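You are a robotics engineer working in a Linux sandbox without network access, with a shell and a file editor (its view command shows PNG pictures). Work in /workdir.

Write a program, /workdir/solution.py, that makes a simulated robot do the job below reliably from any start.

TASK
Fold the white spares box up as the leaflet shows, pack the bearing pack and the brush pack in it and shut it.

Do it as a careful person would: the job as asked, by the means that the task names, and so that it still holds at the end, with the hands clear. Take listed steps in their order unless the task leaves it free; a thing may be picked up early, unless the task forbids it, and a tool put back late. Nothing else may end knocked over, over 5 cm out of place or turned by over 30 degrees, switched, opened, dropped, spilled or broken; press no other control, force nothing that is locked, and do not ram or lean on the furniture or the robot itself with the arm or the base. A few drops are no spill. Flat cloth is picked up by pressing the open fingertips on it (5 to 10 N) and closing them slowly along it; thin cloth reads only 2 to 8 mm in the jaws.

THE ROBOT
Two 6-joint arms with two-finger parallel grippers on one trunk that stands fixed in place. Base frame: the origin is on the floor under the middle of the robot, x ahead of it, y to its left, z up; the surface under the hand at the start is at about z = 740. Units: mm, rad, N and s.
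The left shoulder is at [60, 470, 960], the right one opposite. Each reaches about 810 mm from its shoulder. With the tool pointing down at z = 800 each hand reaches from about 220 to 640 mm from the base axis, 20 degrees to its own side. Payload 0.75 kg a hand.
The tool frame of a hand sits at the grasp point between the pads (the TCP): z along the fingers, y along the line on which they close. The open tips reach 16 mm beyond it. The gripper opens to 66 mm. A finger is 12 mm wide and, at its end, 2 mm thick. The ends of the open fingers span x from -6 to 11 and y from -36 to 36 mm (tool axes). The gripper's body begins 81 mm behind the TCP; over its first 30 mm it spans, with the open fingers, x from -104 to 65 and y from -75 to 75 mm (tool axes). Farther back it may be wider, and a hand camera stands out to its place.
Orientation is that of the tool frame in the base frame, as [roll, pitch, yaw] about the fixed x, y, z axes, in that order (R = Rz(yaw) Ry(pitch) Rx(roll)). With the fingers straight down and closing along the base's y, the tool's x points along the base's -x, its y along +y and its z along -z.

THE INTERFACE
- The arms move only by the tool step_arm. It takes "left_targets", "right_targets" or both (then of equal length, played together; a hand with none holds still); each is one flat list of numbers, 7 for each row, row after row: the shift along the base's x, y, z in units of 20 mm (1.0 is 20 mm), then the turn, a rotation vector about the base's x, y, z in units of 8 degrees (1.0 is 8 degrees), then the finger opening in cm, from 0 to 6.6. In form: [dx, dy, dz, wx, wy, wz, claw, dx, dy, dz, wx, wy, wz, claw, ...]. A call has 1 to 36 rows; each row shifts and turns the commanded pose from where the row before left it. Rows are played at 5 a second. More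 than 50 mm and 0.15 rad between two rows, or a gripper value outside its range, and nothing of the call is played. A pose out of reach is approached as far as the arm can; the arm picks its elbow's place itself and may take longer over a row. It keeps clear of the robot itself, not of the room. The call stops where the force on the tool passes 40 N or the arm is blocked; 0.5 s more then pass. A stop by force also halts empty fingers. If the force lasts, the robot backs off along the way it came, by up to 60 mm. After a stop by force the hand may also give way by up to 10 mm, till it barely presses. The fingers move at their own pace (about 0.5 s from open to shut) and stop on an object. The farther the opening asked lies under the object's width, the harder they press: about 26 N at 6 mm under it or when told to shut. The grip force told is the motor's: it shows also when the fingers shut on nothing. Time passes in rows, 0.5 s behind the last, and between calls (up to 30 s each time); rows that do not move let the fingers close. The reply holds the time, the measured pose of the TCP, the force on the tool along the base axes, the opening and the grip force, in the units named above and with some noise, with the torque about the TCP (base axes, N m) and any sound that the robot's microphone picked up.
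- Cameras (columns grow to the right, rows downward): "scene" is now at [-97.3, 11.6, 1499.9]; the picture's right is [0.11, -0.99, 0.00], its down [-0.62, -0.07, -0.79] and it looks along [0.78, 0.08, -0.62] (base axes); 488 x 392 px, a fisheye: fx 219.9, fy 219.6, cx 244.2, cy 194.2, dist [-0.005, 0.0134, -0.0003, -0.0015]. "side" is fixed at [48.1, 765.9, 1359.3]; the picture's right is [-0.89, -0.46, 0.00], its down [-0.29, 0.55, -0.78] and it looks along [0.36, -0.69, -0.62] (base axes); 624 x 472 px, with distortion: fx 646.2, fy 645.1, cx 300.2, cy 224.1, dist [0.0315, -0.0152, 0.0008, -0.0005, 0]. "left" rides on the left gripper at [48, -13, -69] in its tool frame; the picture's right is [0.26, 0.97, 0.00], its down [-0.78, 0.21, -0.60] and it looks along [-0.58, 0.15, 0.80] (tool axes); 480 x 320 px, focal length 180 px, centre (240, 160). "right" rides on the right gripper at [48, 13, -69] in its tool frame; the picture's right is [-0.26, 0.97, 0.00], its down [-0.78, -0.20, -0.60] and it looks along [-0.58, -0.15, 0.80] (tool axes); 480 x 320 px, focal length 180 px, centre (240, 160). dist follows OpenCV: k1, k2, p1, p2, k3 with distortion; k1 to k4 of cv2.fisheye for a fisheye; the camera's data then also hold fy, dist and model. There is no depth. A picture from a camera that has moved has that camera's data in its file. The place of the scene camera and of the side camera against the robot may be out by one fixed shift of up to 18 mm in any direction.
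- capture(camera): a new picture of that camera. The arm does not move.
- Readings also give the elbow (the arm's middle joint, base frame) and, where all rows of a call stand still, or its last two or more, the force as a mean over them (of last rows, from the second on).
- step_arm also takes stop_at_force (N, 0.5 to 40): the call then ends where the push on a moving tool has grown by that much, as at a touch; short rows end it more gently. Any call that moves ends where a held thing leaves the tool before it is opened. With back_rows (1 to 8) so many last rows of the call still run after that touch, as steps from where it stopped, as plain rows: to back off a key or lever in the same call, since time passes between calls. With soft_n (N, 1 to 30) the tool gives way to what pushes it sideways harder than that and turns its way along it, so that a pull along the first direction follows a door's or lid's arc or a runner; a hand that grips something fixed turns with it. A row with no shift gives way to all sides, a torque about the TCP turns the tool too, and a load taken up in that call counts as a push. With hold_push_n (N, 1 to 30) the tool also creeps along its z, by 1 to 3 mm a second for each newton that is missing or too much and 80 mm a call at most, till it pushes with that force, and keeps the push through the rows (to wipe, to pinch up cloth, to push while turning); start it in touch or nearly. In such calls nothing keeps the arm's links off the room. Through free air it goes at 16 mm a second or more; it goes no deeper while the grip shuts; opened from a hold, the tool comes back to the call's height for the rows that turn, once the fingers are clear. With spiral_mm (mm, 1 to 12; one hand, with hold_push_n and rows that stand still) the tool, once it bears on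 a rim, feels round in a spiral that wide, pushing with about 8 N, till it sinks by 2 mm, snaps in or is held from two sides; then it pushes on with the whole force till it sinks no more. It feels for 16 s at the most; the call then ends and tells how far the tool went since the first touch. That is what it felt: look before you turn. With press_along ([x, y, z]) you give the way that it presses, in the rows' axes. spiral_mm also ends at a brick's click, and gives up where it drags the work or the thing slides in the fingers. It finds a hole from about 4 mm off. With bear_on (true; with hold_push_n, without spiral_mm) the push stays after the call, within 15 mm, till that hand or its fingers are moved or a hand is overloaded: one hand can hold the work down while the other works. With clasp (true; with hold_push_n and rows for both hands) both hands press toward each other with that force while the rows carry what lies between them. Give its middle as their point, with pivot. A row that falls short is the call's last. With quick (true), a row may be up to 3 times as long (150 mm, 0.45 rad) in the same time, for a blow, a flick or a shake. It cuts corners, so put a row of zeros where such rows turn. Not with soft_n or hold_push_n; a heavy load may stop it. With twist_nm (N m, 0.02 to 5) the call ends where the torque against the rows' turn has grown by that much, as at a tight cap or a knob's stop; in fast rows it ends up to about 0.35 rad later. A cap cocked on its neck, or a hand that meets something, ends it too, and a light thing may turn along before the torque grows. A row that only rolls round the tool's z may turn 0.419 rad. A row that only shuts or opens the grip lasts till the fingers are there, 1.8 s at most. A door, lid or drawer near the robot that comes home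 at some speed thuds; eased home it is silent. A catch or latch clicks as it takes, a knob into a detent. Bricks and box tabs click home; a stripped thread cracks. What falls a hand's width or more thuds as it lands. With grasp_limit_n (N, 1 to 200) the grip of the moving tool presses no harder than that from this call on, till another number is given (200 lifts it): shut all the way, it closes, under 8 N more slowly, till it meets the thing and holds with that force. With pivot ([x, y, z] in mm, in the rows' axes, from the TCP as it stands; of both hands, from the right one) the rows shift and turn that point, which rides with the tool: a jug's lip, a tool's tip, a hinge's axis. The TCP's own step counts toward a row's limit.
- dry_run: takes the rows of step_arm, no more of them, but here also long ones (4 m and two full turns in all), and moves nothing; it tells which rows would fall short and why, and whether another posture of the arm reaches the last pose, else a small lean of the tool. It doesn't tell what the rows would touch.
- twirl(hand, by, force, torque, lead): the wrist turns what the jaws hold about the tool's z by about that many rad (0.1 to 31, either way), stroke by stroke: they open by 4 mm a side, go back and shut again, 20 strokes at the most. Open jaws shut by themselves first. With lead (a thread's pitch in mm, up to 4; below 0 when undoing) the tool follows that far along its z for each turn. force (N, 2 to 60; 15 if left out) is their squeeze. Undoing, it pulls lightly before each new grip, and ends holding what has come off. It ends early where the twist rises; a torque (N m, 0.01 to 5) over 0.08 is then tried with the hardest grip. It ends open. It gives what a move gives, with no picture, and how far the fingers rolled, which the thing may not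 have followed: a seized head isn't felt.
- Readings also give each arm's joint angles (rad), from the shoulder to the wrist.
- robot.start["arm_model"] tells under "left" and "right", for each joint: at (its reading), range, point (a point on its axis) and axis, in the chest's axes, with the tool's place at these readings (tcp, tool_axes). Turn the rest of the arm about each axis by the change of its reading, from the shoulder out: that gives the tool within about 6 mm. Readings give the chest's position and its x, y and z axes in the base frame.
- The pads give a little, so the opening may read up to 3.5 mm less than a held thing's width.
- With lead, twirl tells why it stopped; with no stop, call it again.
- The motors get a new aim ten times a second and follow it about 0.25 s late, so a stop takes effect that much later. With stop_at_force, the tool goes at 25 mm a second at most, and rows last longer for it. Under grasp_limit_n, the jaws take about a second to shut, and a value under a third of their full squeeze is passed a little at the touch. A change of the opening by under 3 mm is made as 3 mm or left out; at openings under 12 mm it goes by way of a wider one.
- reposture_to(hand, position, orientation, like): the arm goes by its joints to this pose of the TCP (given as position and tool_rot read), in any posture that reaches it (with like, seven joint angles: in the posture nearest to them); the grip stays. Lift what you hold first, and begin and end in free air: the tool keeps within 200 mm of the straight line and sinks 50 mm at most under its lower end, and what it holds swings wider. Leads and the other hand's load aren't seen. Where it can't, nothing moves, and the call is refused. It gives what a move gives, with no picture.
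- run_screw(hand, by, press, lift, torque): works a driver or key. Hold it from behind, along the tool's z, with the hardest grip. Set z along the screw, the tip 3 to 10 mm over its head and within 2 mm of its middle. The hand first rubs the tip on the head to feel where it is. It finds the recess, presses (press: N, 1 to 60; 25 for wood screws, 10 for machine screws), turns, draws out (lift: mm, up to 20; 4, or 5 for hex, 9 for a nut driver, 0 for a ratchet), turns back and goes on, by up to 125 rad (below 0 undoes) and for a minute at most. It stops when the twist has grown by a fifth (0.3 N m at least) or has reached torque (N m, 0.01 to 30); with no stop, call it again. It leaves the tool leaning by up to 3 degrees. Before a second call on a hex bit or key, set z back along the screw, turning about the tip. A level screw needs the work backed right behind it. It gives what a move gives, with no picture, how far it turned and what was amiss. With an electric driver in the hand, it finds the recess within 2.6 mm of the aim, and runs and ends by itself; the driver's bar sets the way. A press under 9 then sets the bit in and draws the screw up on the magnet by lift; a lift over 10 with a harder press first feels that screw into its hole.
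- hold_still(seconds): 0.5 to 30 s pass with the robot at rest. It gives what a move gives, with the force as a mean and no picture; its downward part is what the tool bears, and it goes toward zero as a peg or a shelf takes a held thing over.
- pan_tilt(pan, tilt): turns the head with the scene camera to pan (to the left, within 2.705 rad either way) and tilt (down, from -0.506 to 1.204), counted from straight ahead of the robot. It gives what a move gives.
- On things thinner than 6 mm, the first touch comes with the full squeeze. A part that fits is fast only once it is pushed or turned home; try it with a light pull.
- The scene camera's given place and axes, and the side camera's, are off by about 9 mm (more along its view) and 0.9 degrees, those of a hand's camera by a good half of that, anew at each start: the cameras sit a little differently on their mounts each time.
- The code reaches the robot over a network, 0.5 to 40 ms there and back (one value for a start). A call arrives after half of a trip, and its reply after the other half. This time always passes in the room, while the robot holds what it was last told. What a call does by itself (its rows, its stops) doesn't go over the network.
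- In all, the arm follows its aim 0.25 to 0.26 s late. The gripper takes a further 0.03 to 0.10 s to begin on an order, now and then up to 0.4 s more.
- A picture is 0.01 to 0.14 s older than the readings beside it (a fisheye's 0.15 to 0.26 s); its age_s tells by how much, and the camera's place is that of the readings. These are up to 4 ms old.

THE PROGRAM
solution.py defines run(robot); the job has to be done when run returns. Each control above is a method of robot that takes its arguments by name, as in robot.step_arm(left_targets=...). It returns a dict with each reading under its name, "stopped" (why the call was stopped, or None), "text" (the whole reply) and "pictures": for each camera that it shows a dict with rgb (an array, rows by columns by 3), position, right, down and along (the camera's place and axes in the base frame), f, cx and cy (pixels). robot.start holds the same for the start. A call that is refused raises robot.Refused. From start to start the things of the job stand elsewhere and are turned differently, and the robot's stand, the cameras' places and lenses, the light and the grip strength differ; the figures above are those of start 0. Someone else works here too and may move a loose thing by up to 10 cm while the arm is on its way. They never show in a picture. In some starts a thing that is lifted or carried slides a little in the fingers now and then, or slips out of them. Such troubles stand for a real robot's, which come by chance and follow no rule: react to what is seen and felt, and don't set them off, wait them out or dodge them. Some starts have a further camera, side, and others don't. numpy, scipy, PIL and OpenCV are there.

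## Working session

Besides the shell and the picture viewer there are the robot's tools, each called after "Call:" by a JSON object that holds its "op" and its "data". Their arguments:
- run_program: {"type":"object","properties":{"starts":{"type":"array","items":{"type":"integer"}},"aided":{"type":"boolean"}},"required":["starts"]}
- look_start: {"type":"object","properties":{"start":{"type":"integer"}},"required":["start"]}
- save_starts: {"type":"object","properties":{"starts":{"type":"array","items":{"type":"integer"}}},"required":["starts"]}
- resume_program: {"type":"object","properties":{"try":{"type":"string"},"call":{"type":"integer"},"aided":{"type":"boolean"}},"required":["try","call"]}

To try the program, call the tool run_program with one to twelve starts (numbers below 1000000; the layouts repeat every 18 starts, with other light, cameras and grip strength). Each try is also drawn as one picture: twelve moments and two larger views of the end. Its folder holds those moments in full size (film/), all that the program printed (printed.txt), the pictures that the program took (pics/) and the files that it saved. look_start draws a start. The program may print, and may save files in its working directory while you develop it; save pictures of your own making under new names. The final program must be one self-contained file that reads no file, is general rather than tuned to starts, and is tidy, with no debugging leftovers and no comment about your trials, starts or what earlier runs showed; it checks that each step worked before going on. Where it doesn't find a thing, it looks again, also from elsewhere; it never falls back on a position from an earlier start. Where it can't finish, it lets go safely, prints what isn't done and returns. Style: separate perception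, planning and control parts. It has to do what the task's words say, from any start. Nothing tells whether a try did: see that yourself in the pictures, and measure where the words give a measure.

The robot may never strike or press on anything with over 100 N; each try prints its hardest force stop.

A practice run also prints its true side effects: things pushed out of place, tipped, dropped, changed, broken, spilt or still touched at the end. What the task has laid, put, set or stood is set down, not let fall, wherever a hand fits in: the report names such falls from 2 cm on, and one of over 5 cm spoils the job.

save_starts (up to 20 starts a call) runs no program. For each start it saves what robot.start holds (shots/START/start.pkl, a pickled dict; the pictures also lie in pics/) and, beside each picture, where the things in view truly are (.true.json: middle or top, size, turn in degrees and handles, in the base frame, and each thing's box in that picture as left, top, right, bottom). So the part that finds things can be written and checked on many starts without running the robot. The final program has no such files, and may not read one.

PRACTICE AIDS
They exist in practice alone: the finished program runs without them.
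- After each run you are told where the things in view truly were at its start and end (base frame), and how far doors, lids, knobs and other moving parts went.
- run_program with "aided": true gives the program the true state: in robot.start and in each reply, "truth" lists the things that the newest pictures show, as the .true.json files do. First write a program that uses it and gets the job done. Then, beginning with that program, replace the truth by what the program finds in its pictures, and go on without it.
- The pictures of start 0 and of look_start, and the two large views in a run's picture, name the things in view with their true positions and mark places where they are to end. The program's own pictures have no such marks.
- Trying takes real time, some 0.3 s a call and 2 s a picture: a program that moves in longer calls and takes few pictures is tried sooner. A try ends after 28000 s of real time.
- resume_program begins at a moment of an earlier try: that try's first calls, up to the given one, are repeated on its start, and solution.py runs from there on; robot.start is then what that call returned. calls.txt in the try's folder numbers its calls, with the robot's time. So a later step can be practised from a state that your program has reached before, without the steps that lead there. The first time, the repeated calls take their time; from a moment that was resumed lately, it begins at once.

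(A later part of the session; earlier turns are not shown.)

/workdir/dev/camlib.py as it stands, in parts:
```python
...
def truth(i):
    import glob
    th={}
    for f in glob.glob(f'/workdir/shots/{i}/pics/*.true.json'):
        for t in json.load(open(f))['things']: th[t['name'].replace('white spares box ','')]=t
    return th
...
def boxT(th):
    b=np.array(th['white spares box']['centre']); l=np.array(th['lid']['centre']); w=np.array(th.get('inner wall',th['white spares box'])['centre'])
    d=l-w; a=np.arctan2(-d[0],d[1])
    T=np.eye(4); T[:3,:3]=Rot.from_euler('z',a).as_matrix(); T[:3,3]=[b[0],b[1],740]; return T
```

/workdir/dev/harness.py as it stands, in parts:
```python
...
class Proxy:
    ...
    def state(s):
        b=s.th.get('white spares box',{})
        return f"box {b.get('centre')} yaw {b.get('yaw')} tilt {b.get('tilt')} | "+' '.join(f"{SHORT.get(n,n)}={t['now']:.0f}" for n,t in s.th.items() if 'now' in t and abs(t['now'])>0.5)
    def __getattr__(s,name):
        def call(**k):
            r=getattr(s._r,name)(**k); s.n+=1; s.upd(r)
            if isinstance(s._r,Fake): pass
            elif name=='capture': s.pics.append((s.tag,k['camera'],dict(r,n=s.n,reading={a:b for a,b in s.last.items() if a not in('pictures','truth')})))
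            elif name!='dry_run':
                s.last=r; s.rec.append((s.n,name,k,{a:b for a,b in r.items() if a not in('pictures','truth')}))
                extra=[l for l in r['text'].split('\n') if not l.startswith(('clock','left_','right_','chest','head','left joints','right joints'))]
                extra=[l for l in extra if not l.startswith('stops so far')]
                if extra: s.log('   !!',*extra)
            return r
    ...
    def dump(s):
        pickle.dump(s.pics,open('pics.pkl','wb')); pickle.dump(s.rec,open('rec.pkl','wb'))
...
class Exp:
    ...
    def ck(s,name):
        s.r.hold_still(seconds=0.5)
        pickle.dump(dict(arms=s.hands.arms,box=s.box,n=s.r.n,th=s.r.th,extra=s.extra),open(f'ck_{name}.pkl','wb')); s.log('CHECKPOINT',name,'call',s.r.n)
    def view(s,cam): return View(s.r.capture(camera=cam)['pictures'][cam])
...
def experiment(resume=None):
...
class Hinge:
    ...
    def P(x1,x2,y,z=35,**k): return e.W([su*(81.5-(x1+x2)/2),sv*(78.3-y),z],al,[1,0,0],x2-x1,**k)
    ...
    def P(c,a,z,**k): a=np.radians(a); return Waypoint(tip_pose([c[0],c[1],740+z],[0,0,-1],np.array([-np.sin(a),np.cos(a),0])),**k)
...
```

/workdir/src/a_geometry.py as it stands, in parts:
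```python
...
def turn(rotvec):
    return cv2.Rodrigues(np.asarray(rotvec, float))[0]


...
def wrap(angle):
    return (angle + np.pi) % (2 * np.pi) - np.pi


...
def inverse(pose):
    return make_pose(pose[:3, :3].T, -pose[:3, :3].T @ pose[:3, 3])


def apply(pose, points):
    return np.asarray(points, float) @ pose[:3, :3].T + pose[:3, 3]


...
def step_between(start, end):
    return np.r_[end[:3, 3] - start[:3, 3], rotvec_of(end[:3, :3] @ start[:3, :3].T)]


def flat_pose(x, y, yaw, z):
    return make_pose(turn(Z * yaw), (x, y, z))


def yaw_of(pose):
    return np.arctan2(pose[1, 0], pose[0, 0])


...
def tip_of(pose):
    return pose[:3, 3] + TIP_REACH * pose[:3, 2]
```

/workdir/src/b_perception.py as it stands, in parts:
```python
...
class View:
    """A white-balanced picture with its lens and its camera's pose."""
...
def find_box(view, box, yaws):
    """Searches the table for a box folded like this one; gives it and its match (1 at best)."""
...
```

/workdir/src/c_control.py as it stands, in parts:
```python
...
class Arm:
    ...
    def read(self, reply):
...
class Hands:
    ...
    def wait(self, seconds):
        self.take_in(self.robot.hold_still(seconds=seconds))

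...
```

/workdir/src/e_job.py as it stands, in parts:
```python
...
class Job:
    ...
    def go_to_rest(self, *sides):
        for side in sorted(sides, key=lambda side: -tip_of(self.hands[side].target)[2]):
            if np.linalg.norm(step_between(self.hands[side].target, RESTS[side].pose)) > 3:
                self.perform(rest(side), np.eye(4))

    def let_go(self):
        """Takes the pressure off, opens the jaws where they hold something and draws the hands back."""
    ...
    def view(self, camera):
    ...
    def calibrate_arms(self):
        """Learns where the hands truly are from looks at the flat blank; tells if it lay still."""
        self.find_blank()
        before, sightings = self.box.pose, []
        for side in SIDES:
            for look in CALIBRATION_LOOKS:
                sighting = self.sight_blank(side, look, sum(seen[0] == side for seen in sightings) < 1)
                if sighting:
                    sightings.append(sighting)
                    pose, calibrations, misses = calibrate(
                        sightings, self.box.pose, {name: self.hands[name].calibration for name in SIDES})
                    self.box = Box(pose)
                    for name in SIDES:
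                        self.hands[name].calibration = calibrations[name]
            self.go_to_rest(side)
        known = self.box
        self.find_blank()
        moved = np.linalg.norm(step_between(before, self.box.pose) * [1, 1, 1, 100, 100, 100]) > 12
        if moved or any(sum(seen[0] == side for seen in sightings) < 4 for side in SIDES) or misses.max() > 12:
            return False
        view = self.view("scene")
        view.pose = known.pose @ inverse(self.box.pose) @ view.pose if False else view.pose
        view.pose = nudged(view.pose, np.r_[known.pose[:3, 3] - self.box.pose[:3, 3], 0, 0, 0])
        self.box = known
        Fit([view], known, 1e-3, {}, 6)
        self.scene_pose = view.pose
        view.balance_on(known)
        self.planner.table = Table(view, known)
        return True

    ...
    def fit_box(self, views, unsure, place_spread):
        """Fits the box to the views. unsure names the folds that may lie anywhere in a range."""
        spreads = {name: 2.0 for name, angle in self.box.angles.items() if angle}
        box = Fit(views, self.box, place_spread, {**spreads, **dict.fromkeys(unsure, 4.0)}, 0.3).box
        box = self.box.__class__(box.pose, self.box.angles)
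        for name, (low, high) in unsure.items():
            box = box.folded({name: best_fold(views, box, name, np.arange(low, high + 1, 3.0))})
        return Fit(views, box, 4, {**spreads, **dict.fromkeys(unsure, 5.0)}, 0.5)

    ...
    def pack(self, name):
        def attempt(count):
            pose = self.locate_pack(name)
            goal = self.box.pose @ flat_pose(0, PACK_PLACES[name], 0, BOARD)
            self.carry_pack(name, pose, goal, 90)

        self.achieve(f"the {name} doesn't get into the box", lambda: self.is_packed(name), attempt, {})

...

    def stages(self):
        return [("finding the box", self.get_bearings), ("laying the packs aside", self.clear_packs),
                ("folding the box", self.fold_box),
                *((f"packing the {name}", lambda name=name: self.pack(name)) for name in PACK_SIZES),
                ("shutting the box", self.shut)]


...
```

```bash
cd /workdir && cat dev/lib.py dev/camlib.py dev/mont.py dev/t_track.py old/clear.py solution.py; ls shots/0 shots/0/pics; cat shots/0/pics/*scene.true.json | head -60; ls runs/042_start7 runs/042_start7/*
```

```text
import glob
for _f in sorted(glob.glob('/workdir/src/*.py')):
    exec(compile(open(_f).read(),_f,'exec'))
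np.set_printoptions(suppress=True,precision=1,linewidth=200)
import numpy as np, cv2, json, pickle
from scipy.spatial.transform import Rotation as Rot
def project(c,P):
    P=np.asarray(P,float); R=np.array([c['right'],c['down'],c['along']],float)
    q=(P-np.array(c['position']))@R.T
    x,y,z=q[...,0],q[...,1],q[...,2]
    fy=c.get('fy',c['f'])
    if c.get('model')=='fisheye':
        r=np.hypot(x,y)+1e-9; t=np.arctan2(r,z); k=c['dist']
        td=t*(1+k[0]*t**2+k[1]*t**4+k[2]*t**6+k[3]*t**8)
        a,b=x/r*td,y/r*td
    else:
        z=np.where(z>1,z,np.nan)
        a,b=x/z,y/z
        if 'dist' in c:
            k1,k2,p1,p2,k3=c['dist']; r2=a*a+b*b; s=1+k1*r2+k2*r2**2+k3*r2**3
            a,b=a*s+2*p1*a*b+p2*(r2+2*a*a), b*s+p1*(r2+2*b*b)+2*p2*a*b
    return np.stack([c['f']*a+c['cx'],fy*b+c['cy']],-1)
def rectify(c,xr,yr,z,s=1.0,T=None):
    xs=np.arange(xr[0],xr[1],1/s); ys=np.arange(yr[0],yr[1],1/s)
    X,Y=np.meshgrid(xs,ys,indexing='ij')
    P=np.stack([X,Y,np.full_like(X,z)],-1)
    if T is not None: P=P@T[:3,:3].T+T[:3,3]
    uv=np.nan_to_num(project(c,P),nan=-10).astype(np.float32)
    return cv2.remap(c['rgb'],uv[...,0],uv[...,1],cv2.INTER_CUBIC)
def load(i): return pickle.load(open(f'/workdir/shots/{i}/start.pkl','rb'))
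def truth(i):
    import glob
    th={}
    for f in glob.glob(f'/workdir/shots/{i}/pics/*.true.json'):
        for t in json.load(open(f))['things']: th[t['name'].replace('white spares box ','')]=t
    return th
def loadpic(path):
    c=json.load(open(path[:-4]+'.json')); c['rgb']=cv2.imread(path)[...,::-1].copy(); return c
def boxT(th):
    b=np.array(th['white spares box']['centre']); l=np.array(th['lid']['centre']); w=np.array(th.get('inner wall',th['white spares box'])['centre'])
    d=l-w; a=np.arctan2(-d[0],d[1])
    T=np.eye(4); T[:3,:3]=Rot.from_euler('z',a).as_matrix(); T[:3,3]=[b[0],b[1],740]; return T
import sys,pickle,cv2,numpy as np,glob
# usage: mont.py run cam[,cam] [indices] [scale] [cols]
run=sorted(glob.glob(f'/workdir/runs/{sys.argv[1]}*'))[0]
pics=pickle.load(open(run+'/pics.pkl','rb'))
cams=sys.argv[2].split(',')
sel=[(t,c,r) for t,c,r in pics if c in cams]
if len(sys.argv)>3 and sys.argv[3]!='all': sel=[sel[int(i)] for i in sys.argv[3].split(',')]
sc=float(sys.argv[4]) if len(sys.argv)>4 else 1
cols=int(sys.argv[5]) if len(sys.argv)>5 else 3
ims=[]
for t,c,r in sel:
    im=r['pictures'][c]['rgb'][...,::-1]
    if c=='side': im=im[70:390,70:550]
    elif c=='scene': im=cv2.resize(im[110:270,130:370],None,fx=2,fy=2,interpolation=cv2.INTER_CUBIC)
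    else: im=im[::-1,::-1]
    im=np.clip(255*(im/255.)**0.7,0,255).astype(np.uint8)
    im=cv2.resize(im,None,fx=sc,fy=sc,interpolation=cv2.INTER_CUBIC if sc>1 else cv2.INTER_AREA).copy()
    cv2.putText(im,f'{t} {c}',(3,14),0,0.5,(0,255,255),1); ims.append(im)
while len(ims)%cols: ims.append(ims[0]*0)
cv2.imwrite('/workdir/tmp/m.png',np.vstack([np.hstack(ims[i:i+cols]) for i in range(0,len(ims),cols)]))
from lib import *
import pickle,glob,time,sys
def draw(v,f,k=0):
    im=np.clip(v.image[...,::-1]*200,0,255).astype(np.uint8); im=cv2.resize(im,None,fx=2,fy=2); e=f.edges[k]
    for p,a,o,l in zip(e.pixels,e.agreeing,e.opposing,e.lined):
        if np.isfinite(p).all(): cv2.circle(im,tuple(np.int32(p*2+0.5)),2,((255,255,0) if l else (0,255,0)) if a else (0,0,255) if o else (255,0,255),-1)
    return im
if __name__=='__main__':
    ims=[]
    for run in sys.argv[1:]:
        pics=pickle.load(open(glob.glob(f'/workdir/runs/{run}*')[0]+'/pics.pkl','rb'))
        for t,c,r in pics:
            if c not in SIDES or 'dev' not in r: continue
            d=r['dev']; v=View(r['pictures'][c],true_camera_pose(c,d['q'][c],d['cal'][c]))
            ang={x['name'].replace('white spares box ',''):x['now'] for tt,cc,rr in pics if abs(rr['n']-r['n'])<=2 for x in rr['truth'] if 'now' in x}
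            b=Box(d['box'],ang); v.balance_on(b); t0=time.time()
            f=Fit([v],b,6,{k:3 for k,a in ang.items() if a>5},1)
            print(run,t,c,'%.2fs'%(time.time()-t0),f.agreeing,f.opposing,step_between(b.pose,f.box.pose)*[1,1,1,57,57,57],{k:(round(ang[k]),round(f.box.angles[k]),round(f.doubt(k),1)) for k in f.names if f.doubt(k)<2})
            ims.append(draw(v,f))
    ims=ims[-4:]
    while len(ims)%2: ims.append(ims[0]*0)
    cv2.imwrite('/workdir/tmp/m.png',np.vstack([np.hstack(ims[i:i+2]) for i in range(0,len(ims),2)]))
from lib import *
SHORT={'left side':'L','right side':'R','left front ear':'LF','right front ear':'RF','left back ear':'LB','right back ear':'RB','front wall':'F','wall top':'T','inner wall':'I','back wall':'B','lid':'D','left lid wing':'LW','right lid wing':'RW','lid flap':'K'}
LONG={v:k for k,v in SHORT.items()}
RIM={k:np.array([[*(a+(b-a)*t),1.45] for a,b in zip(p.outline,np.roll(p.outline,-1,0)) for t in np.linspace(0,1,8)]) for k,p in PANELS.items()}
def body(a,q,g):
    P=true_tool_pose(a.side,q,a.calibration); B=hand_blocks(a.side,g); pts=apply(P,block_points(B))
    _,_,j=arm_chain(a.side,q+a.calibration[:6]); fore=j[2]+np.linspace(0,1,10)[:,None]*(j[3]-j[2])
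    return P,B,pts,fore,np.linalg.norm(j[3]-j[0])
def clearance(hands,paths,box,ang):
    steps={h:hands.steps(hands[h],p) for h,p in paths.items()}; n=max(map(len,steps.values())); out={}
    def m(k,v): out[k]=min(out.get(k,1e9),v)
    poses=panel_poses(ang)
    for i in range(n):
        S={}
        for h in SIDES:
            a=hands[h]; q,g=steps[h][min(i,len(steps[h])-1)][:2] if h in steps else (a.goal,a.grip); S[h]=body(a,q,g)
            if h in steps:
                P,B,pts,fore,far=S[h]; m('reach',605.9-far); mg=np.minimum(q-JOINT_LOW,JOINT_HIGH-q); m('limit%d'%(mg.argmin()+1),100*mg.min()); m('sing',100*abs(q[4]))
                st=np.array([[[-300,-700,780],[190,700,830]]],float); m('stand',min(outside_blocks(st,pts).min(),outside_blocks(st,fore).min()-30))
                big=pts[:27*5]; m('table',big[:,2].min()-740)
                for k,p in PANELS.items():
                    l=apply(inverse(box@poses[k]),big); m('body-'+SHORT.get(k,k),np.hypot(np.maximum(outside_outline(p.outline,l),0),np.maximum(abs(l[:,2]-1.45)-1.45,0)).min())
                for k in PANELS: m('body-'+SHORT.get(k,k),outside_blocks(B[:5],apply(inverse(P)@box@poses[k],RIM[k])).min())
        for h,o in (SIDES,SIDES[::-1]):
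            m('hands',outside_blocks(S[o][1],apply(inverse(S[o][0]),S[h][2])).min()); m('hands',outside_blocks(S[o][1],apply(inverse(S[o][0]),S[h][3])).min()-30)
    lim={'reach':12,'sing':35,**{'limit%d'%i:10 for i in range(1,7)}}
    return ' '.join(f'{k}={v:.0f}' for k,v in out.items() if v<lim.get(k,18))
class Fake:
    Refused=Exception
    def __init__(s): s.start={}
    def __getattr__(s,n): return lambda **k:{'text':'','stopped':None,'pictures':{}}
import sys; sys.path.insert(0,'/workdir/dev')
from harness import *
@experiment(('039','half'))
def run(e):
    L=lambda t,p,free=False,**k:e.go(t,free=free,left=p,**k); G=lambda t,p,free=False,**k:e.go(t,free=free,right=p,**k)
    al=unit([0,1,-0.6]); FL=1; R=lambda v,z,**k:e.W([0,v,z],al,[0,0,FL],**k); RK=lambda D,K,r=40,**k:R(*flappt(90,D,K,r,1.5)[1:],**k)
    e.set(D=61,K=56); G('h',R(-115,130,by_joints=True),True); G('h',RK(61,42),True)
    e.set(K=100); G('K',[RK(61,k,speed=8) for k in (60,75,90,105)]); e.cap('side',tag='K')
    for d,v,z in ((67,-58,78),(72,-55,68),(74,-48,67),(79,-55,66)): e.set(D=d,K=177-d); e.go('DK',free=False,left=lidW(e,90,d,1,speed=6),right=R(v,z,speed=6)); e.cap('side',tag='DK')
    G('off',[R(-90,68),R(-120,90)],True); e.cap('right',tag='in'); e.track(); e.ck('in')
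    L('shut',[lidW(e,90,85,1,s=120,speed=6),lidW(e,90,90,1,s=120,speed=6,push=[0,0,-3]),Waypoint(rows=3)]); e.r.hold_still(seconds=8); e.rep('held',['left']); e.ck('shut')
    lift(e,'left',100); e.r.hold_still(seconds=5); e.cap('side','right',tag='end'); e.r.hold_still(seconds=25); e.cap('side',tag='end2')
shots/0:
pics
start.pkl

shots/0/pics:
000_left.json
000_left.png
000_left.true.json
000_right.json
000_right.png
000_right.true.json
000_scene.json
000_scene.png
000_scene.true.json
000_side.json
000_side.png
000_side.true.json
{"time_s": 0.0, "things": [{"name": "white spares box", "centre": [426.0, 119.0, 741.0], "size": [163.0, 163.0, 3.0], "yaw": -10.0, "tilt": 0, "foot_top_z": [740.0, 743.0], "box": [207, 240, 257, 280]}, {"name": "bearing pack", "centre": [370.0, -135.0, 748.0], "size": [100.0, 48.0, 17.0], "yaw": -9.0, "tilt": 0, "foot_top_z": [740.0, 757.0], "box": [287, 261, 302, 287]}, {"name": "white spares box inside", "top": [427.0, 121.0, 743.0], "size": [136.0, 126.0], "yaw": -10.0}, {"name": "brush pack", "centre": [488.0, -161.0, 748.0], "size": [84.0, 42.0, 17.0], "yaw": -16.0, "tilt": 0, "foot_top_z": [740.0, 757.0], "box": [292, 241, 307, 261]}, {"name": "white spares box left side", "centre": [319.0, 138.0, 741.0], "moves": "turns", "axis": [0.17, 0.98, 0.0], "pivot": [346.0, 133.0, 741.0], "now": -0.0, "shut_open": [90.0, 0.0], "box": [202, 269, 245, 292]}, {"name": "white spares box back wall", "centre": [445.0, 227.0, 741.0], "moves": "turns", "axis": [0.98, -0.17, 0.0], "pivot": [441.0, 199.0, 741.0], "now": -0.0, "shut_open": [90.0, 0.0], "box": [193, 238, 221, 270]}, {"name": "white spares box left back ear", "centre": [338.0, 244.0, 741.0], "handles": [[352.0, 264.0, 741.0]], "moves": "turns", "axis": [0.98, -0.17, 0.0], "pivot": [332.0, 215.0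, 741.0], "now": 0.0, "shut_open": [90.0, 0.0], "box": [190, 267, 208, 281]}, {"name": "white spares box front wall", "centre": [407.0, 11.0, 741.0], "moves": "turns", "axis": [-0.98, 0.17, 0.0], "pivot": [412.0, 39.0, 741.0], "now": -0.0, "shut_open": [90.0, 0.0], "box": [247, 248, 269, 284]}, {"name": "white spares box left front ear", "centre": [300.0, 32.0, 741.0], "handles": [[307.0, 8.0, 741.0]], "moves": "turns", "axis": [-0.98, 0.17, 0.0], "pivot": [305.0, 61.0, 741.0], "now": -0.0, "shut_open": [90.0, 0.0], "box": [242, 280, 261, 294]}, {"name": "white spares box right side", "centre": [534.0, 100.0, 741.0], "moves": "turns", "axis": [-0.17, -0.98, 0.0], "pivot": [507.0, 105.0, 741.0], "now": -0.0, "shut_open": [90.0, 0.0], "box": [221, 232, 258, 248]}, {"name": "white spares box right back ear", "centre": [552.0, 206.0, 741.0], "handles": [[552.0, 229.0, 741.0]], "moves": "turns", "axis": [0.98, -0.17, 0.0], "pivot": [548.0, 177.0, 741.0], "now": 0.0, "shut_open": [90.0, 0.0], "box": [209, 231, 225, 241]}, {"name": "white spares box lid", "centre": [463.0, 329.0, 741.0], "moves": "turns", "axis": [0.98, -0.17, 0.0], "pivot": [450.0, 254.0, 741.0], "now": 0.0, "shut_open": [90.0, 0.0], "box": [163, 230, 210, 266]}, {"name": "white spares box left lid wing", "centre": [367.0, 349.0, 741.0], "handles": [[352.0, 366.0, 741.0]], "moves": "turns", "axis": [0.17, 0.98, 0.0], "pivot": [388.0, 343.0, 741.0], "now": 0.0, "shut_open": [90.0, 0.0], "box": [163, 256, 195, 271]}, {"name": "white spares box wall top", "centre": [402.0, -19.0, 741.0], "moves": "turns", "axis": [-0.98, 0.17, 0.0], "pivot": [402.0, -15.0, 741.0], "now": -0.0, "shut_open": [90.0, 0.0], "box": [261, 251, 270, 283]}, {"name": "white spares box inner wall", "centre": [396.0, -49.0, 741.0], "handles":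 [[393.0, -68.0, 741.0]], "moves": "turns", "axis": [-0.98, 0.17, 0.0], "pivot": [401.0, -22.0, 741.0], "now": -0.0, "shut_open": [90.0, 0.0], "box": [262, 251, 283, 286]}, {"name": "white spares box right front ear", "centre": [515.0, -6.0, 741.0], "handles": [[507.0, -27.0, 741.0]], "moves": "turns", "axis": [-0.98, 0.17, 0.0], "pivot": [521.0, 23.0, 741.0], "now": -0.0, "shut_open": [90.0, 0.0], "box": [257, 239, 272, 250]}]}runs/042_start7/calls.txt
runs/042_start7/ck_in.pkl
runs/042_start7/ck_shut.pkl
runs/042_start7/data.pkl
runs/042_start7/film.png
runs/042_start7/log.txt
runs/042_start7/pics.pkl
runs/042_start7/printed.txt
runs/042_start7/rec.pkl
runs/042_start7/solution.py

runs/042_start7:
calls.txt
ck_in.pkl
ck_shut.pkl
data.pkl
film
film.png
log.txt
pics
pics.pkl
printed.txt
rec.pkl
solution.py

runs/042_start7/film:
00_818s.png
01_818s.png
02_818s.png
03_877s.png
04_877s.png
05_877s.png
06_877s.png
07_877s.png
08_877s.png
09_877s.png
10_877s.png
11_877s.png

runs/042_start7/pics:
477_side.json
477_side.png
479_side.json
479_side.png
481_side.json
481_side.png
483_side.json
483_side.png
485_side.json
485_side.png
487_right.json
487_right.png
494_side.json
494_side.png
495_right.json
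495_right.png
498_side.json
498_side.png
```

```bash
cd /workdir && python - <<'E'
import re
p='src/e_job.py'; s=open(p).read()
s=s.replace("        view.pose = known.pose @ inverse(self.box.pose) @ view.pose if False else view.pose\n","")
s=s.replace("box = self.box.__class__(box.pose, self.box.angles)","box = Box(box.pose, self.box.angles)")
open(p,'w').write(s)
E
cat > dev/wrap.py <<'E'


# ================= DEV WRAPPER =================
import pickle, time, traceback, glob, os
np.set_printoptions(suppress=True,precision=1,linewidth=220)
SHORT={'left side':'L','right side':'R','left front ear':'LF','right front ear':'RF','left back ear':'LB','right back ear':'RB','front wall':'F','wall top':'T','inner wall':'I','back wall':'B','lid':'D','left lid wing':'LW','right lid wing':'RW','lid flap':'K'}
class Stop(Exception): pass
class Proxy:
    def __init__(s,robot):
        s._r=robot; s.start=robot.start; s.Refused=robot.Refused; s.n=0; s.pics=[]; s.th={}; s.tag=''; s.f=open('log.txt','w'); s.last=robot.start; s.upd(robot.start); s.job=None; s.t0=time.time(); s.rec=[]
    def upd(s,r):
        for t in r.get('truth') or []: s.th[t['name'].replace('white spares box ','')]=dict(t,n=s.n)
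    def log(s,*a): print(f"#{s.n} t{s.last.get('clock',0):.0f} r{time.time()-s.t0:.0f}",*a,file=s.f,flush=True)
    def angles(s): return ' '.join(f"{SHORT.get(n,n)}={t['now']:.0f}" for n,t in s.th.items() if 'now' in t and abs(t['now'])>0.5)
    def truebox(s):
        th=s.th; P={'left side':(-81.5,0),'right side':(81.5,0),'front wall':(0,-81.5),'back wall':(0,81.5),'white spares box':(0,0)}
        ks=[k for k in P if k in th]
        if not ks: return None
        n=max(th[k]['n'] for k in ks); ks=[k for k in ks if th[k]['n']==n]
        if len(ks)<2:
            b=th['white spares box']; return flat_pose(b['centre'][0],b['centre'][1],np.radians(b['yaw']),740)
        A=np.array([P[k] for k in ks]); B=np.array([th[k].get('pivot',th[k]['centre'])[:2] for k in ks])
        a=A-A.mean(0); b=B-B.mean(0); yaw=np.arctan2((a[:,0]*b[:,1]-a[:,1]*b[:,0]).sum(),(a*b).sum())
        return flat_pose(*(B.mean(0)-turn(Z*yaw)[:2,:2]@A.mean(0)),yaw,740)
    def __getattr__(s,name):
        if name.startswith('__'): raise AttributeError(name)
        def call(**k):
            r=getattr(s._r,name)(**k); s.n+=1; s.upd(r)
            if name=='capture':
                j=s.job; c=k['camera']
                s.pics.append(dict(tag=s.tag,cam=c,n=s.n,pic=r['pictures'][c],truth=copy.deepcopy(s.th),box=copy.deepcopy(j.box),scene_pose=j.scene_pose,
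                    arms={h:copy.deepcopy(j.hands[h]) for h in SIDES}))
            elif name!='dry_run':
                s.last=r; s.rec.append((s.n,name,k,{a:b for a,b in r.items() if a not in('pictures','truth')}))
                extra=[l for l in r['text'].split('\n') if not l.startswith(('clock','left_','right_','chest','head','left joints','right joints','stops so far'))]
                if extra: s.log('   !!',*extra)
            return r
        return call
def pstr(P): return '-' if P is None else f"({P[0,3]:.1f},{P[1,3]:.1f},{P[2,3]:.1f},{np.degrees(yaw_of(P)):.1f})"
def plain(o):
    if isinstance(o,(Box,Arm,Table)): return {'__c':type(o).__name__,**{k:plain(v) for k,v in vars(o).items()}}
    if isinstance(o,dict): return {k:plain(v) for k,v in o.items()}
    if isinstance(o,list): return [plain(v) for v in o]
    return o
def unplain(o):
    if isinstance(o,dict):
        d={k:unplain(v) for k,v in o.items()}
        if '__c' in d:
            c=globals()[d.pop('__c')]; x=c.__new__(c); vars(x).update(d); return x
        return d
    if isinstance(o,list): return [unplain(v) for v in o]
    return o
class DevJob(Job):
    depth=0
    def __init__(s,robot):
        r=Proxy(robot); super().__init__(r); r.job=s; s.log=r.log
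        move=s.hands.move
        def logged(free=True,options=None,**paths):
            ok=move(free,options,**paths)
            Ti=inverse(s.box.pose) if s.box else np.eye(4); o=''
            for h in paths:
                a=s.hands[h]; tip=apply(Ti,tip_of(a.pose))
                o+=f" {h[0]} tip{tip} lag{tip-apply(Ti,tip_of(a.target))} F{(Ti[:3,:3]@a.force).round()} w{a.width:.1f}"
            s.log('    ','free' if free else 'TOUCH',o,'|',r.angles() if not free else '', '' if ok else 'STOPPED')
            return ok
        s.hands.move=logged
    def report(s,tag):
        r=s.robot; tb=r.truebox(); d=''
        if tb is not None and s.box is not None: d=str((step_between(tb,s.box.pose)*[1,1,1,57,57,57])[[0,1,2,5]])
        s.log('  >>',tag,pstr(s.box.pose) if s.box else '','err',d,' '.join(f"{SHORT[n]}={a:.0f}/{r.th.get(n,{}).get('now',np.nan):.0f}" for n,a in (s.box.angles.items() if s.box else ()) if n in SHORT and (abs(a)>0.5 or abs(r.th.get(n,{}).get('now',0))>2)))
    def save(s,name):
        s.hands.wait(0.5)
        d={k:v for k,v in vars(s).items() if k not in('robot','hands','planner','log')}
        pickle.dump(plain(dict(job=d,arms=s.hands.arms,clicks=s.hands.clicks,table=s.planner.table,n=s.robot.n,th=s.robot.th)),open(f"ck_{s.robot.n}.pkl",'wb')); s.log('CHECKPOINT',name,'call',s.robot.n)
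    def load(s,run,n):
        d=unplain(pickle.load(open(f'/workdir/runs/{run}/ck_{n}.pkl','rb')))
        vars(s).update(d['job']); s.hands.arms=d['arms']; s.hands.clicks=d['clicks']; s.planner.table=d['table']; s.robot.n=d['n']; s.robot.th=d['th']
    def finish(s):
        pickle.dump(plain(s.robot.pics),open('pics.pkl','wb')); pickle.dump(s.robot.rec,open('rec.pkl','wb'))
def traced(name,report=False,save=False):
    f=getattr(Job,name,None)
    if f is None: return
    def g(s,*a,**k):
        tag=name+' '+' '.join(str(x) for x in a if isinstance(x,(str,int,float)))
        s.robot.tag=tag
        if save:
            if STOP and tag.startswith(STOP): s.save(tag); raise Stop()
            s.save(tag)
        elif not report: s.log('--',tag)
        t=time.process_time()
        try: out=f(s,*a,**k)
        except Failure as e: s.log('  FAIL in',tag,':',e); raise
        if report: s.report(tag+(' cpu%.1f'%(time.process_time()-t))+(' -> '+pstr(out) if isinstance(out,np.ndarray) and out.shape==(4,4) else ''))
        return out
    setattr(DevJob,name,g)
for _n in TRACE_REPORT: traced(_n,report=True)
for _n in TRACE_SAVE: traced(_n,save=True)
for _n in TRACE_PLAIN: traced(_n)
_Fit=Fit.__init__
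def _fit(s,*a,**k):
    _Fit(s,*a,**k)
    if JOB: JOB[0].log('      fit',s.agreeing,s.opposing)
JOB=[]
Fit.__init__=_fit
_run=run
def run(robot):
    job=DevJob(robot); JOB[:]=[job]
    if RESUME: job.load(*RESUME)
    try:
        if 'experiment' in globals(): experiment(job)
        else: job.do_all(SKIP)
    except Stop: job.log('STOP')
    except Exception: job.log(traceback.format_exc()[-1500:]); print('EXC')
    job.report('end')
    job.finish()
E
cat > dev/build.py <<'E'
#!/usr/bin/env python
# usage: build.py final | dev [stop=..] [resume=run:n] [skip=k] [exp=file]
import sys,glob
src=''.join(open(f).read() for f in sorted(glob.glob('/workdir/src/*.py')))
if sys.argv[1]=='dev':
    o=dict(a.split('=',1) for a in sys.argv[2:])
    res=None
    if 'resume' in o: r,n=o['resume'].split(':'); res=(r,int(n))
    src+=f"\nSTOP={o.get('stop')!r}; RESUME={res!r}; SKIP={int(o.get('skip',0))}\n"+open('/workdir/dev/trace.py').read()+open('/workdir/dev/wrap.py').read()
    if 'exp' in o: src+=open(o['exp']).read()
open('/workdir/solution.py','w').write(src); compile(src,'s','exec')
E
cat > dev/trace.py <<'E'
TRACE_REPORT=['look','confirm','calibrate_arms','locate_pack','find_blank','sight_blank','is_packed']
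TRACE_SAVE=['clear_packs','fold','fold_ear','fold_front','fold_back_wall','pack','shut']
TRACE_PLAIN=['lift','work','shift_box','let_go','carry_pack','hover_over_pack']
E
chmod +x dev/build.py
python - <<'E'
p='/workdir/src/e_job.py'; s=open(p).read()
i=s.index("    def stages(self):")
s=s[:i]+'''    def do_all(self, first=0):
        stages = [("finding the box", self.get_bearings), ("laying the packs aside", self.clear_packs),
                  ("folding the box", self.fold_box),
                  *((f"packing the {name}", lambda name=name: self.pack(name)) for name in PACK_SIZES),
                  ("shutting the box", self.shut)][first:]
        for index, (_, stage) in enumerate(stages):
            try:
                stage()
            except (Failure, self.robot.Refused) as failure:
                print(f"Not done: {', '.join(name for name, _ in stages[index:])} ({failure}).")
                return self.let_go()
        self.go_to_rest(*SIDES)


def run(robot):
    Job(robot).do_all()
'''
open(p,'w').write(s)
E
cat > tmp/t1.py <<'E'
import sys; sys.path.insert(0,'/workdir/dev')
from lib import *
import camlib,time
for i in range(18):
    th=camlib.truth(i); T=camlib.boxT(th); st=camlib.load(i)
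    v=View(st['pictures']['scene']); t=time.time()
    b,m=find_box(v,Box(flat_pose(420,100,0,740)),np.radians(np.arange(-180,180,4)))
    print(i,T[:2,3],round(np.degrees(yaw_of(T))),(step_between(T,b.pose)*[1,1,1,57,57,57])[[0,1,5]],round(m,2),'%.1fs'%(time.time()-t),[(th[n]['centre'][:2],th[n]['yaw']) for n in PACK_SIZES if n in th],[(k,t['centre'],t.get('size'),t.get('yaw')) for k,t in th.items() if 'leaf' in k or 'sheet' in k])
E
python tmp/t1.py
```

```text
0 [426. 119.] -10 [ 1.2 -1.3  2. ] 0.83 0.6s [([370.0, -135.0], -9.0), ([488.0, -161.0], -16.0)] []
1 [449.  91.] 4 [23.  -5.9 -0.5] 0.68 0.6s [([483.0, -184.0], 4.0), ([596.0, -152.0], -7.0)] []
2 [396. 147.] 33 [ 5.1 -0.9 -1.1] 0.69 0.5s [([292.0, -163.0], -12.0), ([473.0, -205.0], 43.0)] []
3 [428. 100.] -8 [19.1 -2.5 -0.2] 0.83 0.5s [([387.0, -228.0], 28.0), ([562.0, -166.0], -1.0)] []
4 [362.  61.] 32 [19.  12.9 -0.3] 0.6 0.6s [([280.0, -173.0], 13.0), ([492.0, -196.0], 31.0)] []
5 [464. 157.] 9 [24.5 20.6 -1.4] 0.61 0.5s [([294.0, -107.0], -16.0), ([549.0, -115.0], -26.0)] []
6 [321. 182.] 12 [ 4.6  8.5 -0.2] 0.59 0.5s [([273.0, -161.0], 5.0), ([328.0, -88.0], 12.0)] []
7 [476.  82.] 12 [ -6.4 -19.7  -0.3] 0.78 0.5s [([326.0, -228.0], 3.0), ([459.0, -205.0], 6.0)] []
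8 [402. 132.] -1 [-6.3 12.9  1.3] 0.88 0.5s [([306.0, -244.0], -44.0), ([502.0, -156.0], 35.0)] []
9 [375.  45.] -6 [ 8.3 20.7 -2.5] 0.81 0.5s [([303.0, -211.0], 33.0), ([505.0, -218.0], 4.0)] []
10 [417. 134.] -23 [17.8 -1.7 -1. ] 0.74 0.4s [([373.0, -210.0], -40.0), ([493.0, -236.0], 5.0)] []
11 [442.  63.] -8 [ 5.2 -1.5  0.4] 0.73 0.4s [([268.0, -186.0], 13.0), ([393.0, -234.0], -9.0)] []
12 [424. 135.] 27 [ 28.8 -10.5  -2.6] 0.51 0.5s [([322.0, -236.0], -19.0), ([319.0, -84.0], -12.0)] []
13 [391.  78.] -28 [-0.5 13.2  0.3] 0.76 0.5s [([336.0, -176.0], 31.0), ([547.0, -171.0], 20.0)] []
14 [452. 123.] -4 [35.7  6.2 -0.3] 0.54 0.5s [([291.0, -177.0], -34.0), ([464.0, -177.0], -28.0)] []
15 [443.  40.] -16 [25.9 16.3  0.2] 0.72 0.5s [([360.0, -247.0], -7.0), ([476.0, -201.0], 30.0)] []
16 [426.  77.] 8 [ 6.6 -7.3 -0.4] 0.87 0.5s [([291.0, -228.0], -30.0), ([411.0, -244.0], -20.0)] []
17 [420.  94.] -3 [ 4.  11.2 -0.5] 0.69 0.5s [([381.0, -154.0], -23.0), ([567.0, -208.0], -25.0)] []
```

```bash
cd /workdir && python dev/build.py dev stop=clear_packs
```

```text
(no output)
```

Call:
{"op": "run_program", "data": {"starts": [1,6,12,13], "aided": true}}

```text
start 1: the program ran to its end; ended at 59 s after 35 calls; force stops 0; side effects: none; picture: runs/043_start1/film.png
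truly, at the start (base frame, mm): white spares box middle [449.0, 91.0, 741.0], turned 5.0 degrees; bearing pack middle [483.0, -184.0, 748.0], turned 4.0 degrees; white spares box inside top [449.0, 93.0, 743.0], turned 5.0 degrees; brush pack middle [596.0, -152.0, 748.0], turned -7.0 degrees; white spares box left back ear middle [332.0, 190.0, 741.0], turned to 0.0 degrees (shut 90.0, open 0.0); white spares box left side middle [340.0, 83.0, 741.0], turned to -0.0 degrees (shut 90.0, open 0.0); white spares box back wall middle [440.0, 200.0, 741.0], turned to -0.0 degrees (shut 90.0, open 0.0); white spares box left lid wing middle [334.0, 299.0, 741.0], turned to 0.0 degrees (shut 90.0, open 0.0); white spares box left front ear middle [349.0, -25.0, 741.0], turned to -0.0 degrees (shut 90.0, open 0.0); white spares box inner wall middle [462.0, -79.0, 741.0], turned to -0.0 degrees (shut 90.0, open 0.0); white spares box lid middle [432.0, 304.0, 741.0], turned to 0.0 degrees (shut 90.0, open 0.0); white spares box wall top middle [460.0, -48.0, 741.0], turned to -0.0 degrees (shut 90.0, open 0.0); white spares box front wall middle [457.0, -18.0, 741.0], turned to -0.0 degrees (shut 90.0, open 0.0); white spares box right back ear middle [549.0, 207.0, 741.0], turned to 0.0 degrees (shut 90.0, open 0.0); white spares box right side middle [558.0, 100.0, 741.0], turned to -0.0 degrees (shut 90.0, open 0.0); white spares box right lid wing middle [530.0, 315.0, 741.0], turned to 0.0 degrees (shut 90.0, open 0.0)
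truly, at the end (base frame, mm): white spares box middle [449.0, 91.0, 741.0], turned 5.0 degrees; bearing pack middle [483.0, -184.0, 748.0], turned 4.0 degrees; white spares box inside top [449.0, 93.0, 743.0], turned 5.0 degrees; brush pack middle [596.0, -152.0, 748.0], turned -7.0 degrees; white spares box left lid wing middle [334.0, 299.0, 741.0], turned to 0.0 degrees (shut 90.0, open 0.0); white spares box lid flap middle [424.0, 403.0, 741.0], turned to 0.0 degrees (shut 90.0, open 0.0); white spares box lid middle [432.0, 304.0, 741.0], turned to 0.0 degrees (shut 90.0, open 0.0); white spares box left back ear middle [332.0, 190.0, 741.0], turned to 0.0 degrees (shut 90.0, open 0.0); white spares box back wall middle [440.0, 200.0, 741.0], turned to -0.0 degrees (shut 90.0, open 0.0); white spares box right lid wing middle [530.0, 315.0, 741.0], turned to 0.0 degrees (shut 90.0, open 0.0); white spares box right back ear middle [549.0, 207.0, 741.0], turned to 0.0 degrees (shut 90.0, open 0.0); white spares box left side middle [340.0, 83.0, 741.0], turned to -0.0 degrees (shut 90.0, open 0.0); white spares box inner wall middle [462.0, -79.0, 741.0], turned to -0.0 degrees (shut 90.0, open 0.0)
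truly, parts that move: white spares box left back ear turns from 90 (shut) to 0 (open) degrees: 0 at the start, 0 to 0 on the way, 0 at the end; white spares box left side turns from 90 (shut) to 0 (open) degrees: -0 at the start, -0 to -0 on the way, -0 at the end; white spares box back wall turns from 90 (shut) to 0 (open) degrees: -0 at the start, -0 to -0 on the way, -0 at the end; white spares box left lid wing turns from 90 (shut) to 0 (open) degrees: 0 at the start, 0 to 0 on the way, 0 at the end; white spares box left front ear turns from 90 (shut) to 0 (open) degrees: -0 at the start, -0 to -0 on the way, -0 at the end; white spares box inner wall turns from 90 (shut) to 0 (open) degrees: -0 at the start, -0 to -0 on the way, -0 at the end; white spares box lid turns from 90 (shut) to 0 (open) degrees: 0 at the start, 0 to 0 on the way, 0 at the end; white spares box wall top turns from 90 (shut) to 0 (open) degrees: -0 at the start, -0 to -0 on the way, -0 at the end

start 6: the program ran to its end; ended at 62 s after 35 calls; force stops 0; side effects: none; picture: runs/043_start6/film.png
truly, at the start (base frame, mm): white spares box middle [321.0, 182.0, 741.0], turned 12.0 degrees; bearing pack middle [273.0, -161.0, 748.0], turned 5.0 degrees; white spares box inside top [321.0, 183.0, 743.0], turned 12.0 degrees; brush pack middle [328.0, -88.0, 748.0], turned 12.0 degrees; white spares box right side middle [428.0, 205.0, 741.0], turned to -0.0 degrees (shut 90.0, open 0.0); white spares box front wall middle [344.0, 75.0, 741.0], turned to -0.0 degrees (shut 90.0, open 0.0); white spares box right front ear middle [450.0, 99.0, 741.0], turned to -0.0 degrees (shut 90.0, open 0.0); white spares box back wall middle [298.0, 288.0, 741.0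], turned to -0.0 degrees (shut 90.0, open 0.0); white spares box right back ear middle [405.0, 310.0, 741.0], turned to 0.0 degrees (shut 90.0, open 0.0); white spares box wall top middle [351.0, 45.0, 741.0], turned to -0.0 degrees (shut 90.0, open 0.0); white spares box left side middle [214.0, 158.0, 741.0], turned to -0.0 degrees (shut 90.0, open 0.0); white spares box inner wall middle [357.0, 15.0, 741.0], turned to -0.0 degrees (shut 90.0, open 0.0); white spares box left front ear middle [237.0, 53.0, 741.0], turned to -0.0 degrees (shut 90.0, open 0.0); white spares box left back ear middle [192.0, 264.0, 741.0], turned to 0.0 degrees (shut 90.0, open 0.0); white spares box lid middle [276.0, 390.0, 741.0], turned to -0.0 degrees (shut 90.0, open 0.0); white spares box right lid wing middle [371.0, 414.0, 741.0], turned to 0.0 degrees (shut 90.0, open 0.0)
truly, at the end (base frame, mm): white spares box middle [321.0, 182.0, 741.0], turned 12.0 degrees; bearing pack middle [273.0, -161.0, 748.0], turned 5.0 degrees; white spares box inside top [321.0, 183.0, 743.0], turned 12.0 degrees; brush pack middle [328.0, -88.0, 748.0], turned 12.0 degrees; white spares box lid middle [276.0, 390.0, 741.0], turned to -0.0 degrees (shut 90.0, open 0.0); white spares box right lid wing middle [371.0, 414.0, 741.0], turned to 0.0 degrees (shut 90.0, open 0.0); white spares box lid flap middle [255.0, 487.0, 741.0], turned to 0.0 degrees (shut 90.0, open 0.0); white spares box back wall middle [298.0, 288.0, 741.0], turned to -0.0 degrees (shut 90.0, open 0.0); white spares box left lid wing middle [179.0, 372.0, 741.0], turned to 0.0 degrees (shut 90.0, open 0.0); white spares box right back ear middle [405.0, 310.0, 741.0], turned to 0.0 degrees (shut 90.0, open 0.0);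 white spares box left back ear middle [192.0, 264.0, 741.0], turned to 0.0 degrees (shut 90.0, open 0.0); white spares box right side middle [428.0, 205.0, 741.0], turned to -0.0 degrees (shut 90.0, open 0.0); white spares box left side middle [214.0, 158.0, 741.0], turned to -0.0 degrees (shut 90.0, open 0.0); white spares box front wall middle [344.0, 75.0, 741.0], turned to -0.0 degrees (shut 90.0, open 0.0); white spares box right front ear middle [450.0, 99.0, 741.0], turned to -0.0 degrees (shut 90.0, open 0.0); white spares box left front ear middle [237.0, 53.0, 741.0], turned to -0.0 degrees (shut 90.0, open 0.0)
truly, parts that move: white spares box right side turns from 90 (shut) to 0 (open) degrees: -0 at the start, -0 to -0 on the way, -0 at the end; white spares box front wall turns from 90 (shut) to 0 (open) degrees: -0 at the start, -0 to -0 on the way, -0 at the end; white spares box right front ear turns from 90 (shut) to 0 (open) degrees: -0 at the start, -0 to -0 on the way, -0 at the end; white spares box back wall turns from 90 (shut) to 0 (open) degrees: -0 at the start, -0 to -0 on the way, -0 at the end; white spares box right back ear turns from 90 (shut) to 0 (open) degrees: 0 at the start, 0 to 0 on the way, 0 at the end; white spares box wall top turns from 90 (shut) to 0 (open) degrees: -0 at the start, -0 to -0 on the way, -0 at the end; white spares box left side turns from 90 (shut) to 0 (open) degrees: -0 at the start, -0 to -0 on the way, -0 at the end; white spares box inner wall turns from 90 (shut) to 0 (open) degrees: -0 at the start, -0 to -0 on the way, -0 at the end

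start 12: the program ran to its end; ended at 60 s after 35 calls; force stops 0; side effects: none; picture: runs/043_start12/film.png
truly, at the start (base frame, mm): white spares box middle [424.0, 135.0, 741.0], turned 27.0 degrees; bearing pack middle [322.0, -236.0, 748.0], turned -19.0 degrees; white spares box inside top [423.0, 137.0, 743.0], turned 27.0 degrees; brush pack middle [319.0, -84.0, 748.0], turned -12.0 degrees; white spares box left front ear middle [375.0, -10.0, 741.0], turned to -0.0 degrees (shut 90.0, open 0.0); white spares box left side middle [327.0, 86.0, 741.0], turned to -0.0 degrees (shut 90.0, open 0.0); white spares box left back ear middle [279.0, 182.0, 741.0], turned to 0.0 degrees (shut 90.0, open 0.0); white spares box back wall middle [375.0, 233.0, 741.0], turned to -0.0 degrees (shut 90.0, open 0.0); white spares box inner wall middle [501.0, -17.0, 741.0], turned to -0.0 degrees (shut 90.0, open 0.0); white spares box wall top middle [487.0, 10.0, 741.0], turned to -0.0 degrees (shut 90.0, open 0.0); white spares box left lid wing middle [239.0, 285.0, 741.0], turned to 0.0 degrees (shut 90.0, open 0.0); white spares box front wall middle [473.0, 37.0, 741.0], turned to -0.0 degrees (shut 90.0, open 0.0); white spares box lid middle [329.0, 326.0, 741.0], turned to 0.0 degrees (shut 90.0, open 0.0); white spares box right side middle [522.0, 184.0, 741.0], turned to -0.0 degrees (shut 90.0, open 0.0); white spares box right back ear middle [473.0, 280.0, 741.0], turned to 0.0 degrees (shut 90.0, open 0.0); white spares box right front ear middle [570.0, 88.0, 741.0], turned to -0.0 degrees (shut 90.0, open 0.0)
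truly, at the end (base frame, mm): white spares box middle [424.0, 135.0, 741.0], turned 27.0 degrees; bearing pack middle [322.0, -236.0, 748.0], turned -19.0 degrees; white spares box inside top [423.0, 137.0, 743.0], turned 27.0 degrees; brush pack middle [319.0, -84.0, 748.0], turned -12.0 degrees; white spares box lid flap middle [284.0, 414.0, 741.0], turned to 0.0 degrees (shut 90.0, open 0.0); white spares box lid middle [329.0, 326.0, 741.0], turned to 0.0 degrees (shut 90.0, open 0.0); white spares box right lid wing middle [415.0, 373.0, 741.0], turned to 0.0 degrees (shut 90.0, open 0.0); white spares box left lid wing middle [239.0, 285.0, 741.0], turned to 0.0 degrees (shut 90.0, open 0.0); white spares box back wall middle [375.0, 233.0, 741.0], turned to -0.0 degrees (shut 90.0, open 0.0); white spares box right back ear middle [473.0, 280.0, 741.0], turned to 0.0 degrees (shut 90.0, open 0.0); white spares box left back ear middle [279.0, 182.0, 741.0], turned to 0.0 degrees (shut 90.0, open 0.0); white spares box right side middle [522.0, 184.0, 741.0], turned to -0.0 degrees (shut 90.0, open 0.0); white spares box left side middle [327.0, 86.0, 741.0], turned to -0.0 degrees (shut 90.0, open 0.0)
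truly, parts that move: white spares box left front ear turns from 90 (shut) to 0 (open) degrees: -0 at the start, -0 to -0 on the way, -0 at the end; white spares box left side turns from 90 (shut) to 0 (open) degrees: -0 at the start, -0 to -0 on the way, -0 at the end; white spares box left back ear turns from 90 (shut) to 0 (open) degrees: 0 at the start, 0 to 0 on the way, 0 at the end; white spares box back wall turns from 90 (shut) to 0 (open) degrees: -0 at the start, -0 to -0 on the way, -0 at the end; white spares box inner wall turns from 90 (shut) to 0 (open) degrees: -0 at the start, -0 to -0 on the way, -0 at the end; white spares box wall top turns from 90 (shut) to 0 (open) degrees: -0 at the start, -0 to -0 on the way, -0 at the end; white spares box left lid wing turns from 90 (shut) to 0 (open) degrees: 0 at the start, 0 to 0 on the way, 0 at the end; white spares box front wall turns from 90 (shut) to 0 (open) degrees: -0 at the start, -0 to -0 on the way, -0 at the end

start 13: the program ran to its end; ended at 59 s after 35 calls; force stops 0; side effects: none; picture: runs/043_start13/film.png
truly, at the start (base frame, mm): white spares box middle [391.0, 78.0, 741.0], turned -28.0 degrees; bearing pack middle [336.0, -176.0, 748.0], turned 31.0 degrees; white spares box inside top [392.0, 79.0, 743.0], turned -28.0 degrees; brush pack middle [547.0, -171.0, 748.0], turned 20.0 degrees; white spares box left side middle [295.0, 130.0, 741.0], turned to -0.0 degrees (shut 90.0, open 0.0); white spares box left back ear middle [346.0, 224.0, 741.0], turned to 0.0 degrees (shut 90.0, open 0.0); white spares box back wall middle [443.0, 174.0, 741.0], turned to 0.0 degrees (shut 90.0, open 0.0); white spares box inner wall middle [310.0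, -72.0, 742.0], turned to 0.0 degrees (shut 90.0, open 0.0); white spares box right front ear middle [436.0, -69.0, 742.0], turned to 0.0 degrees (shut 90.0, open 0.0); white spares box left front ear middle [244.0, 35.0, 742.0], turned to -0.0 degrees (shut 90.0, open 0.0); white spares box wall top middle [325.0, -46.0, 742.0], turned to 0.0 degrees (shut 90.0, open 0.0); white spares box left lid wing middle [408.0, 315.0, 741.0], turned to 0.0 degrees (shut 90.0, open 0.0); white spares box front wall middle [339.0, -18.0, 742.0], turned to 0.0 degrees (shut 90.0, open 0.0); white spares box lid middle [492.0, 266.0, 741.0], turned to 0.0 degrees (shut 90.0, open 0.0); white spares box right side middle [487.0, 26.0, 741.0], turned to 0.0 degrees (shut 90.0, open 0.0); white spares box right back ear middle [538.0, 121.0, 741.0], turned to 0.0 degrees (shut 90.0, open 0.0)
truly, at the end (base frame, mm): white spares box middle [391.0, 78.0, 741.0], turned -28.0 degrees; bearing pack middle [336.0, -176.0, 748.0], turned 31.0 degrees; white spares box inside top [392.0, 79.0, 743.0], turned -28.0 degrees; brush pack middle [547.0, -171.0, 748.0], turned 20.0 degrees; white spares box left lid wing middle [408.0, 315.0, 741.0], turned to 0.0 degrees (shut 90.0, open 0.0); white spares box left back ear middle [346.0, 224.0, 741.0], turned to 0.0 degrees (shut 90.0, open 0.0); white spares box lid middle [492.0, 266.0, 741.0], turned to 0.0 degrees (shut 90.0, open 0.0); white spares box lid flap middle [540.0, 353.0, 741.0], turned to 0.0 degrees (shut 90.0, open 0.0); white spares box back wall middle [443.0, 174.0, 741.0], turned to 0.0 degrees (shut 90.0, open 0.0); white spares box left side middle [295.0, 130.0, 741.0], turned to -0.0 degrees (shut 90.0, open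 0.0); white spares box inner wall middle [310.0, -72.0, 742.0], turned to 0.0 degrees (shut 90.0, open 0.0); white spares box right lid wing middle [581.0, 222.0, 741.0], turned to 0.0 degrees (shut 90.0, open 0.0); white spares box wall top middle [325.0, -46.0, 742.0], turned to 0.0 degrees (shut 90.0, open 0.0); white spares box right front ear middle [436.0, -69.0, 742.0], turned to 0.0 degrees (shut 90.0, open 0.0); white spares box right back ear middle [538.0, 121.0, 741.0], turned to 0.0 degrees (shut 90.0, open 0.0)
truly, parts that move: white spares box left side turns from 90 (shut) to 0 (open) degrees: -0 at the start, -0 to -0 on the way, -0 at the end; white spares box left back ear turns from 90 (shut) to 0 (open) degrees: 0 at the start, 0 to 0 on the way, 0 at the end; white spares box back wall turns from 90 (shut) to 0 (open) degrees: 0 at the start, 0 to 0 on the way, 0 at the end; white spares box inner wall turns from 90 (shut) to 0 (open) degrees: 0 at the start, 0 to 0 on the way, 0 at the end; white spares box right front ear turns from 90 (shut) to 0 (open) degrees: 0 at the start, 0 to 0 on the way, 0 at the end; white spares box left front ear turns from 90 (shut) to 0 (open) degrees: -0 at the start, -0 to -0 on the way, -0 at the end; white spares box wall top turns from 90 (shut) to 0 (open) degrees: 0 at the start, 0 to 0 on the way, 0 at the end; white spares box left lid wing turns from 90 (shut) to 0 (open) degrees: 0 at the start, 0 to 0 on the way, 0 at the end
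```

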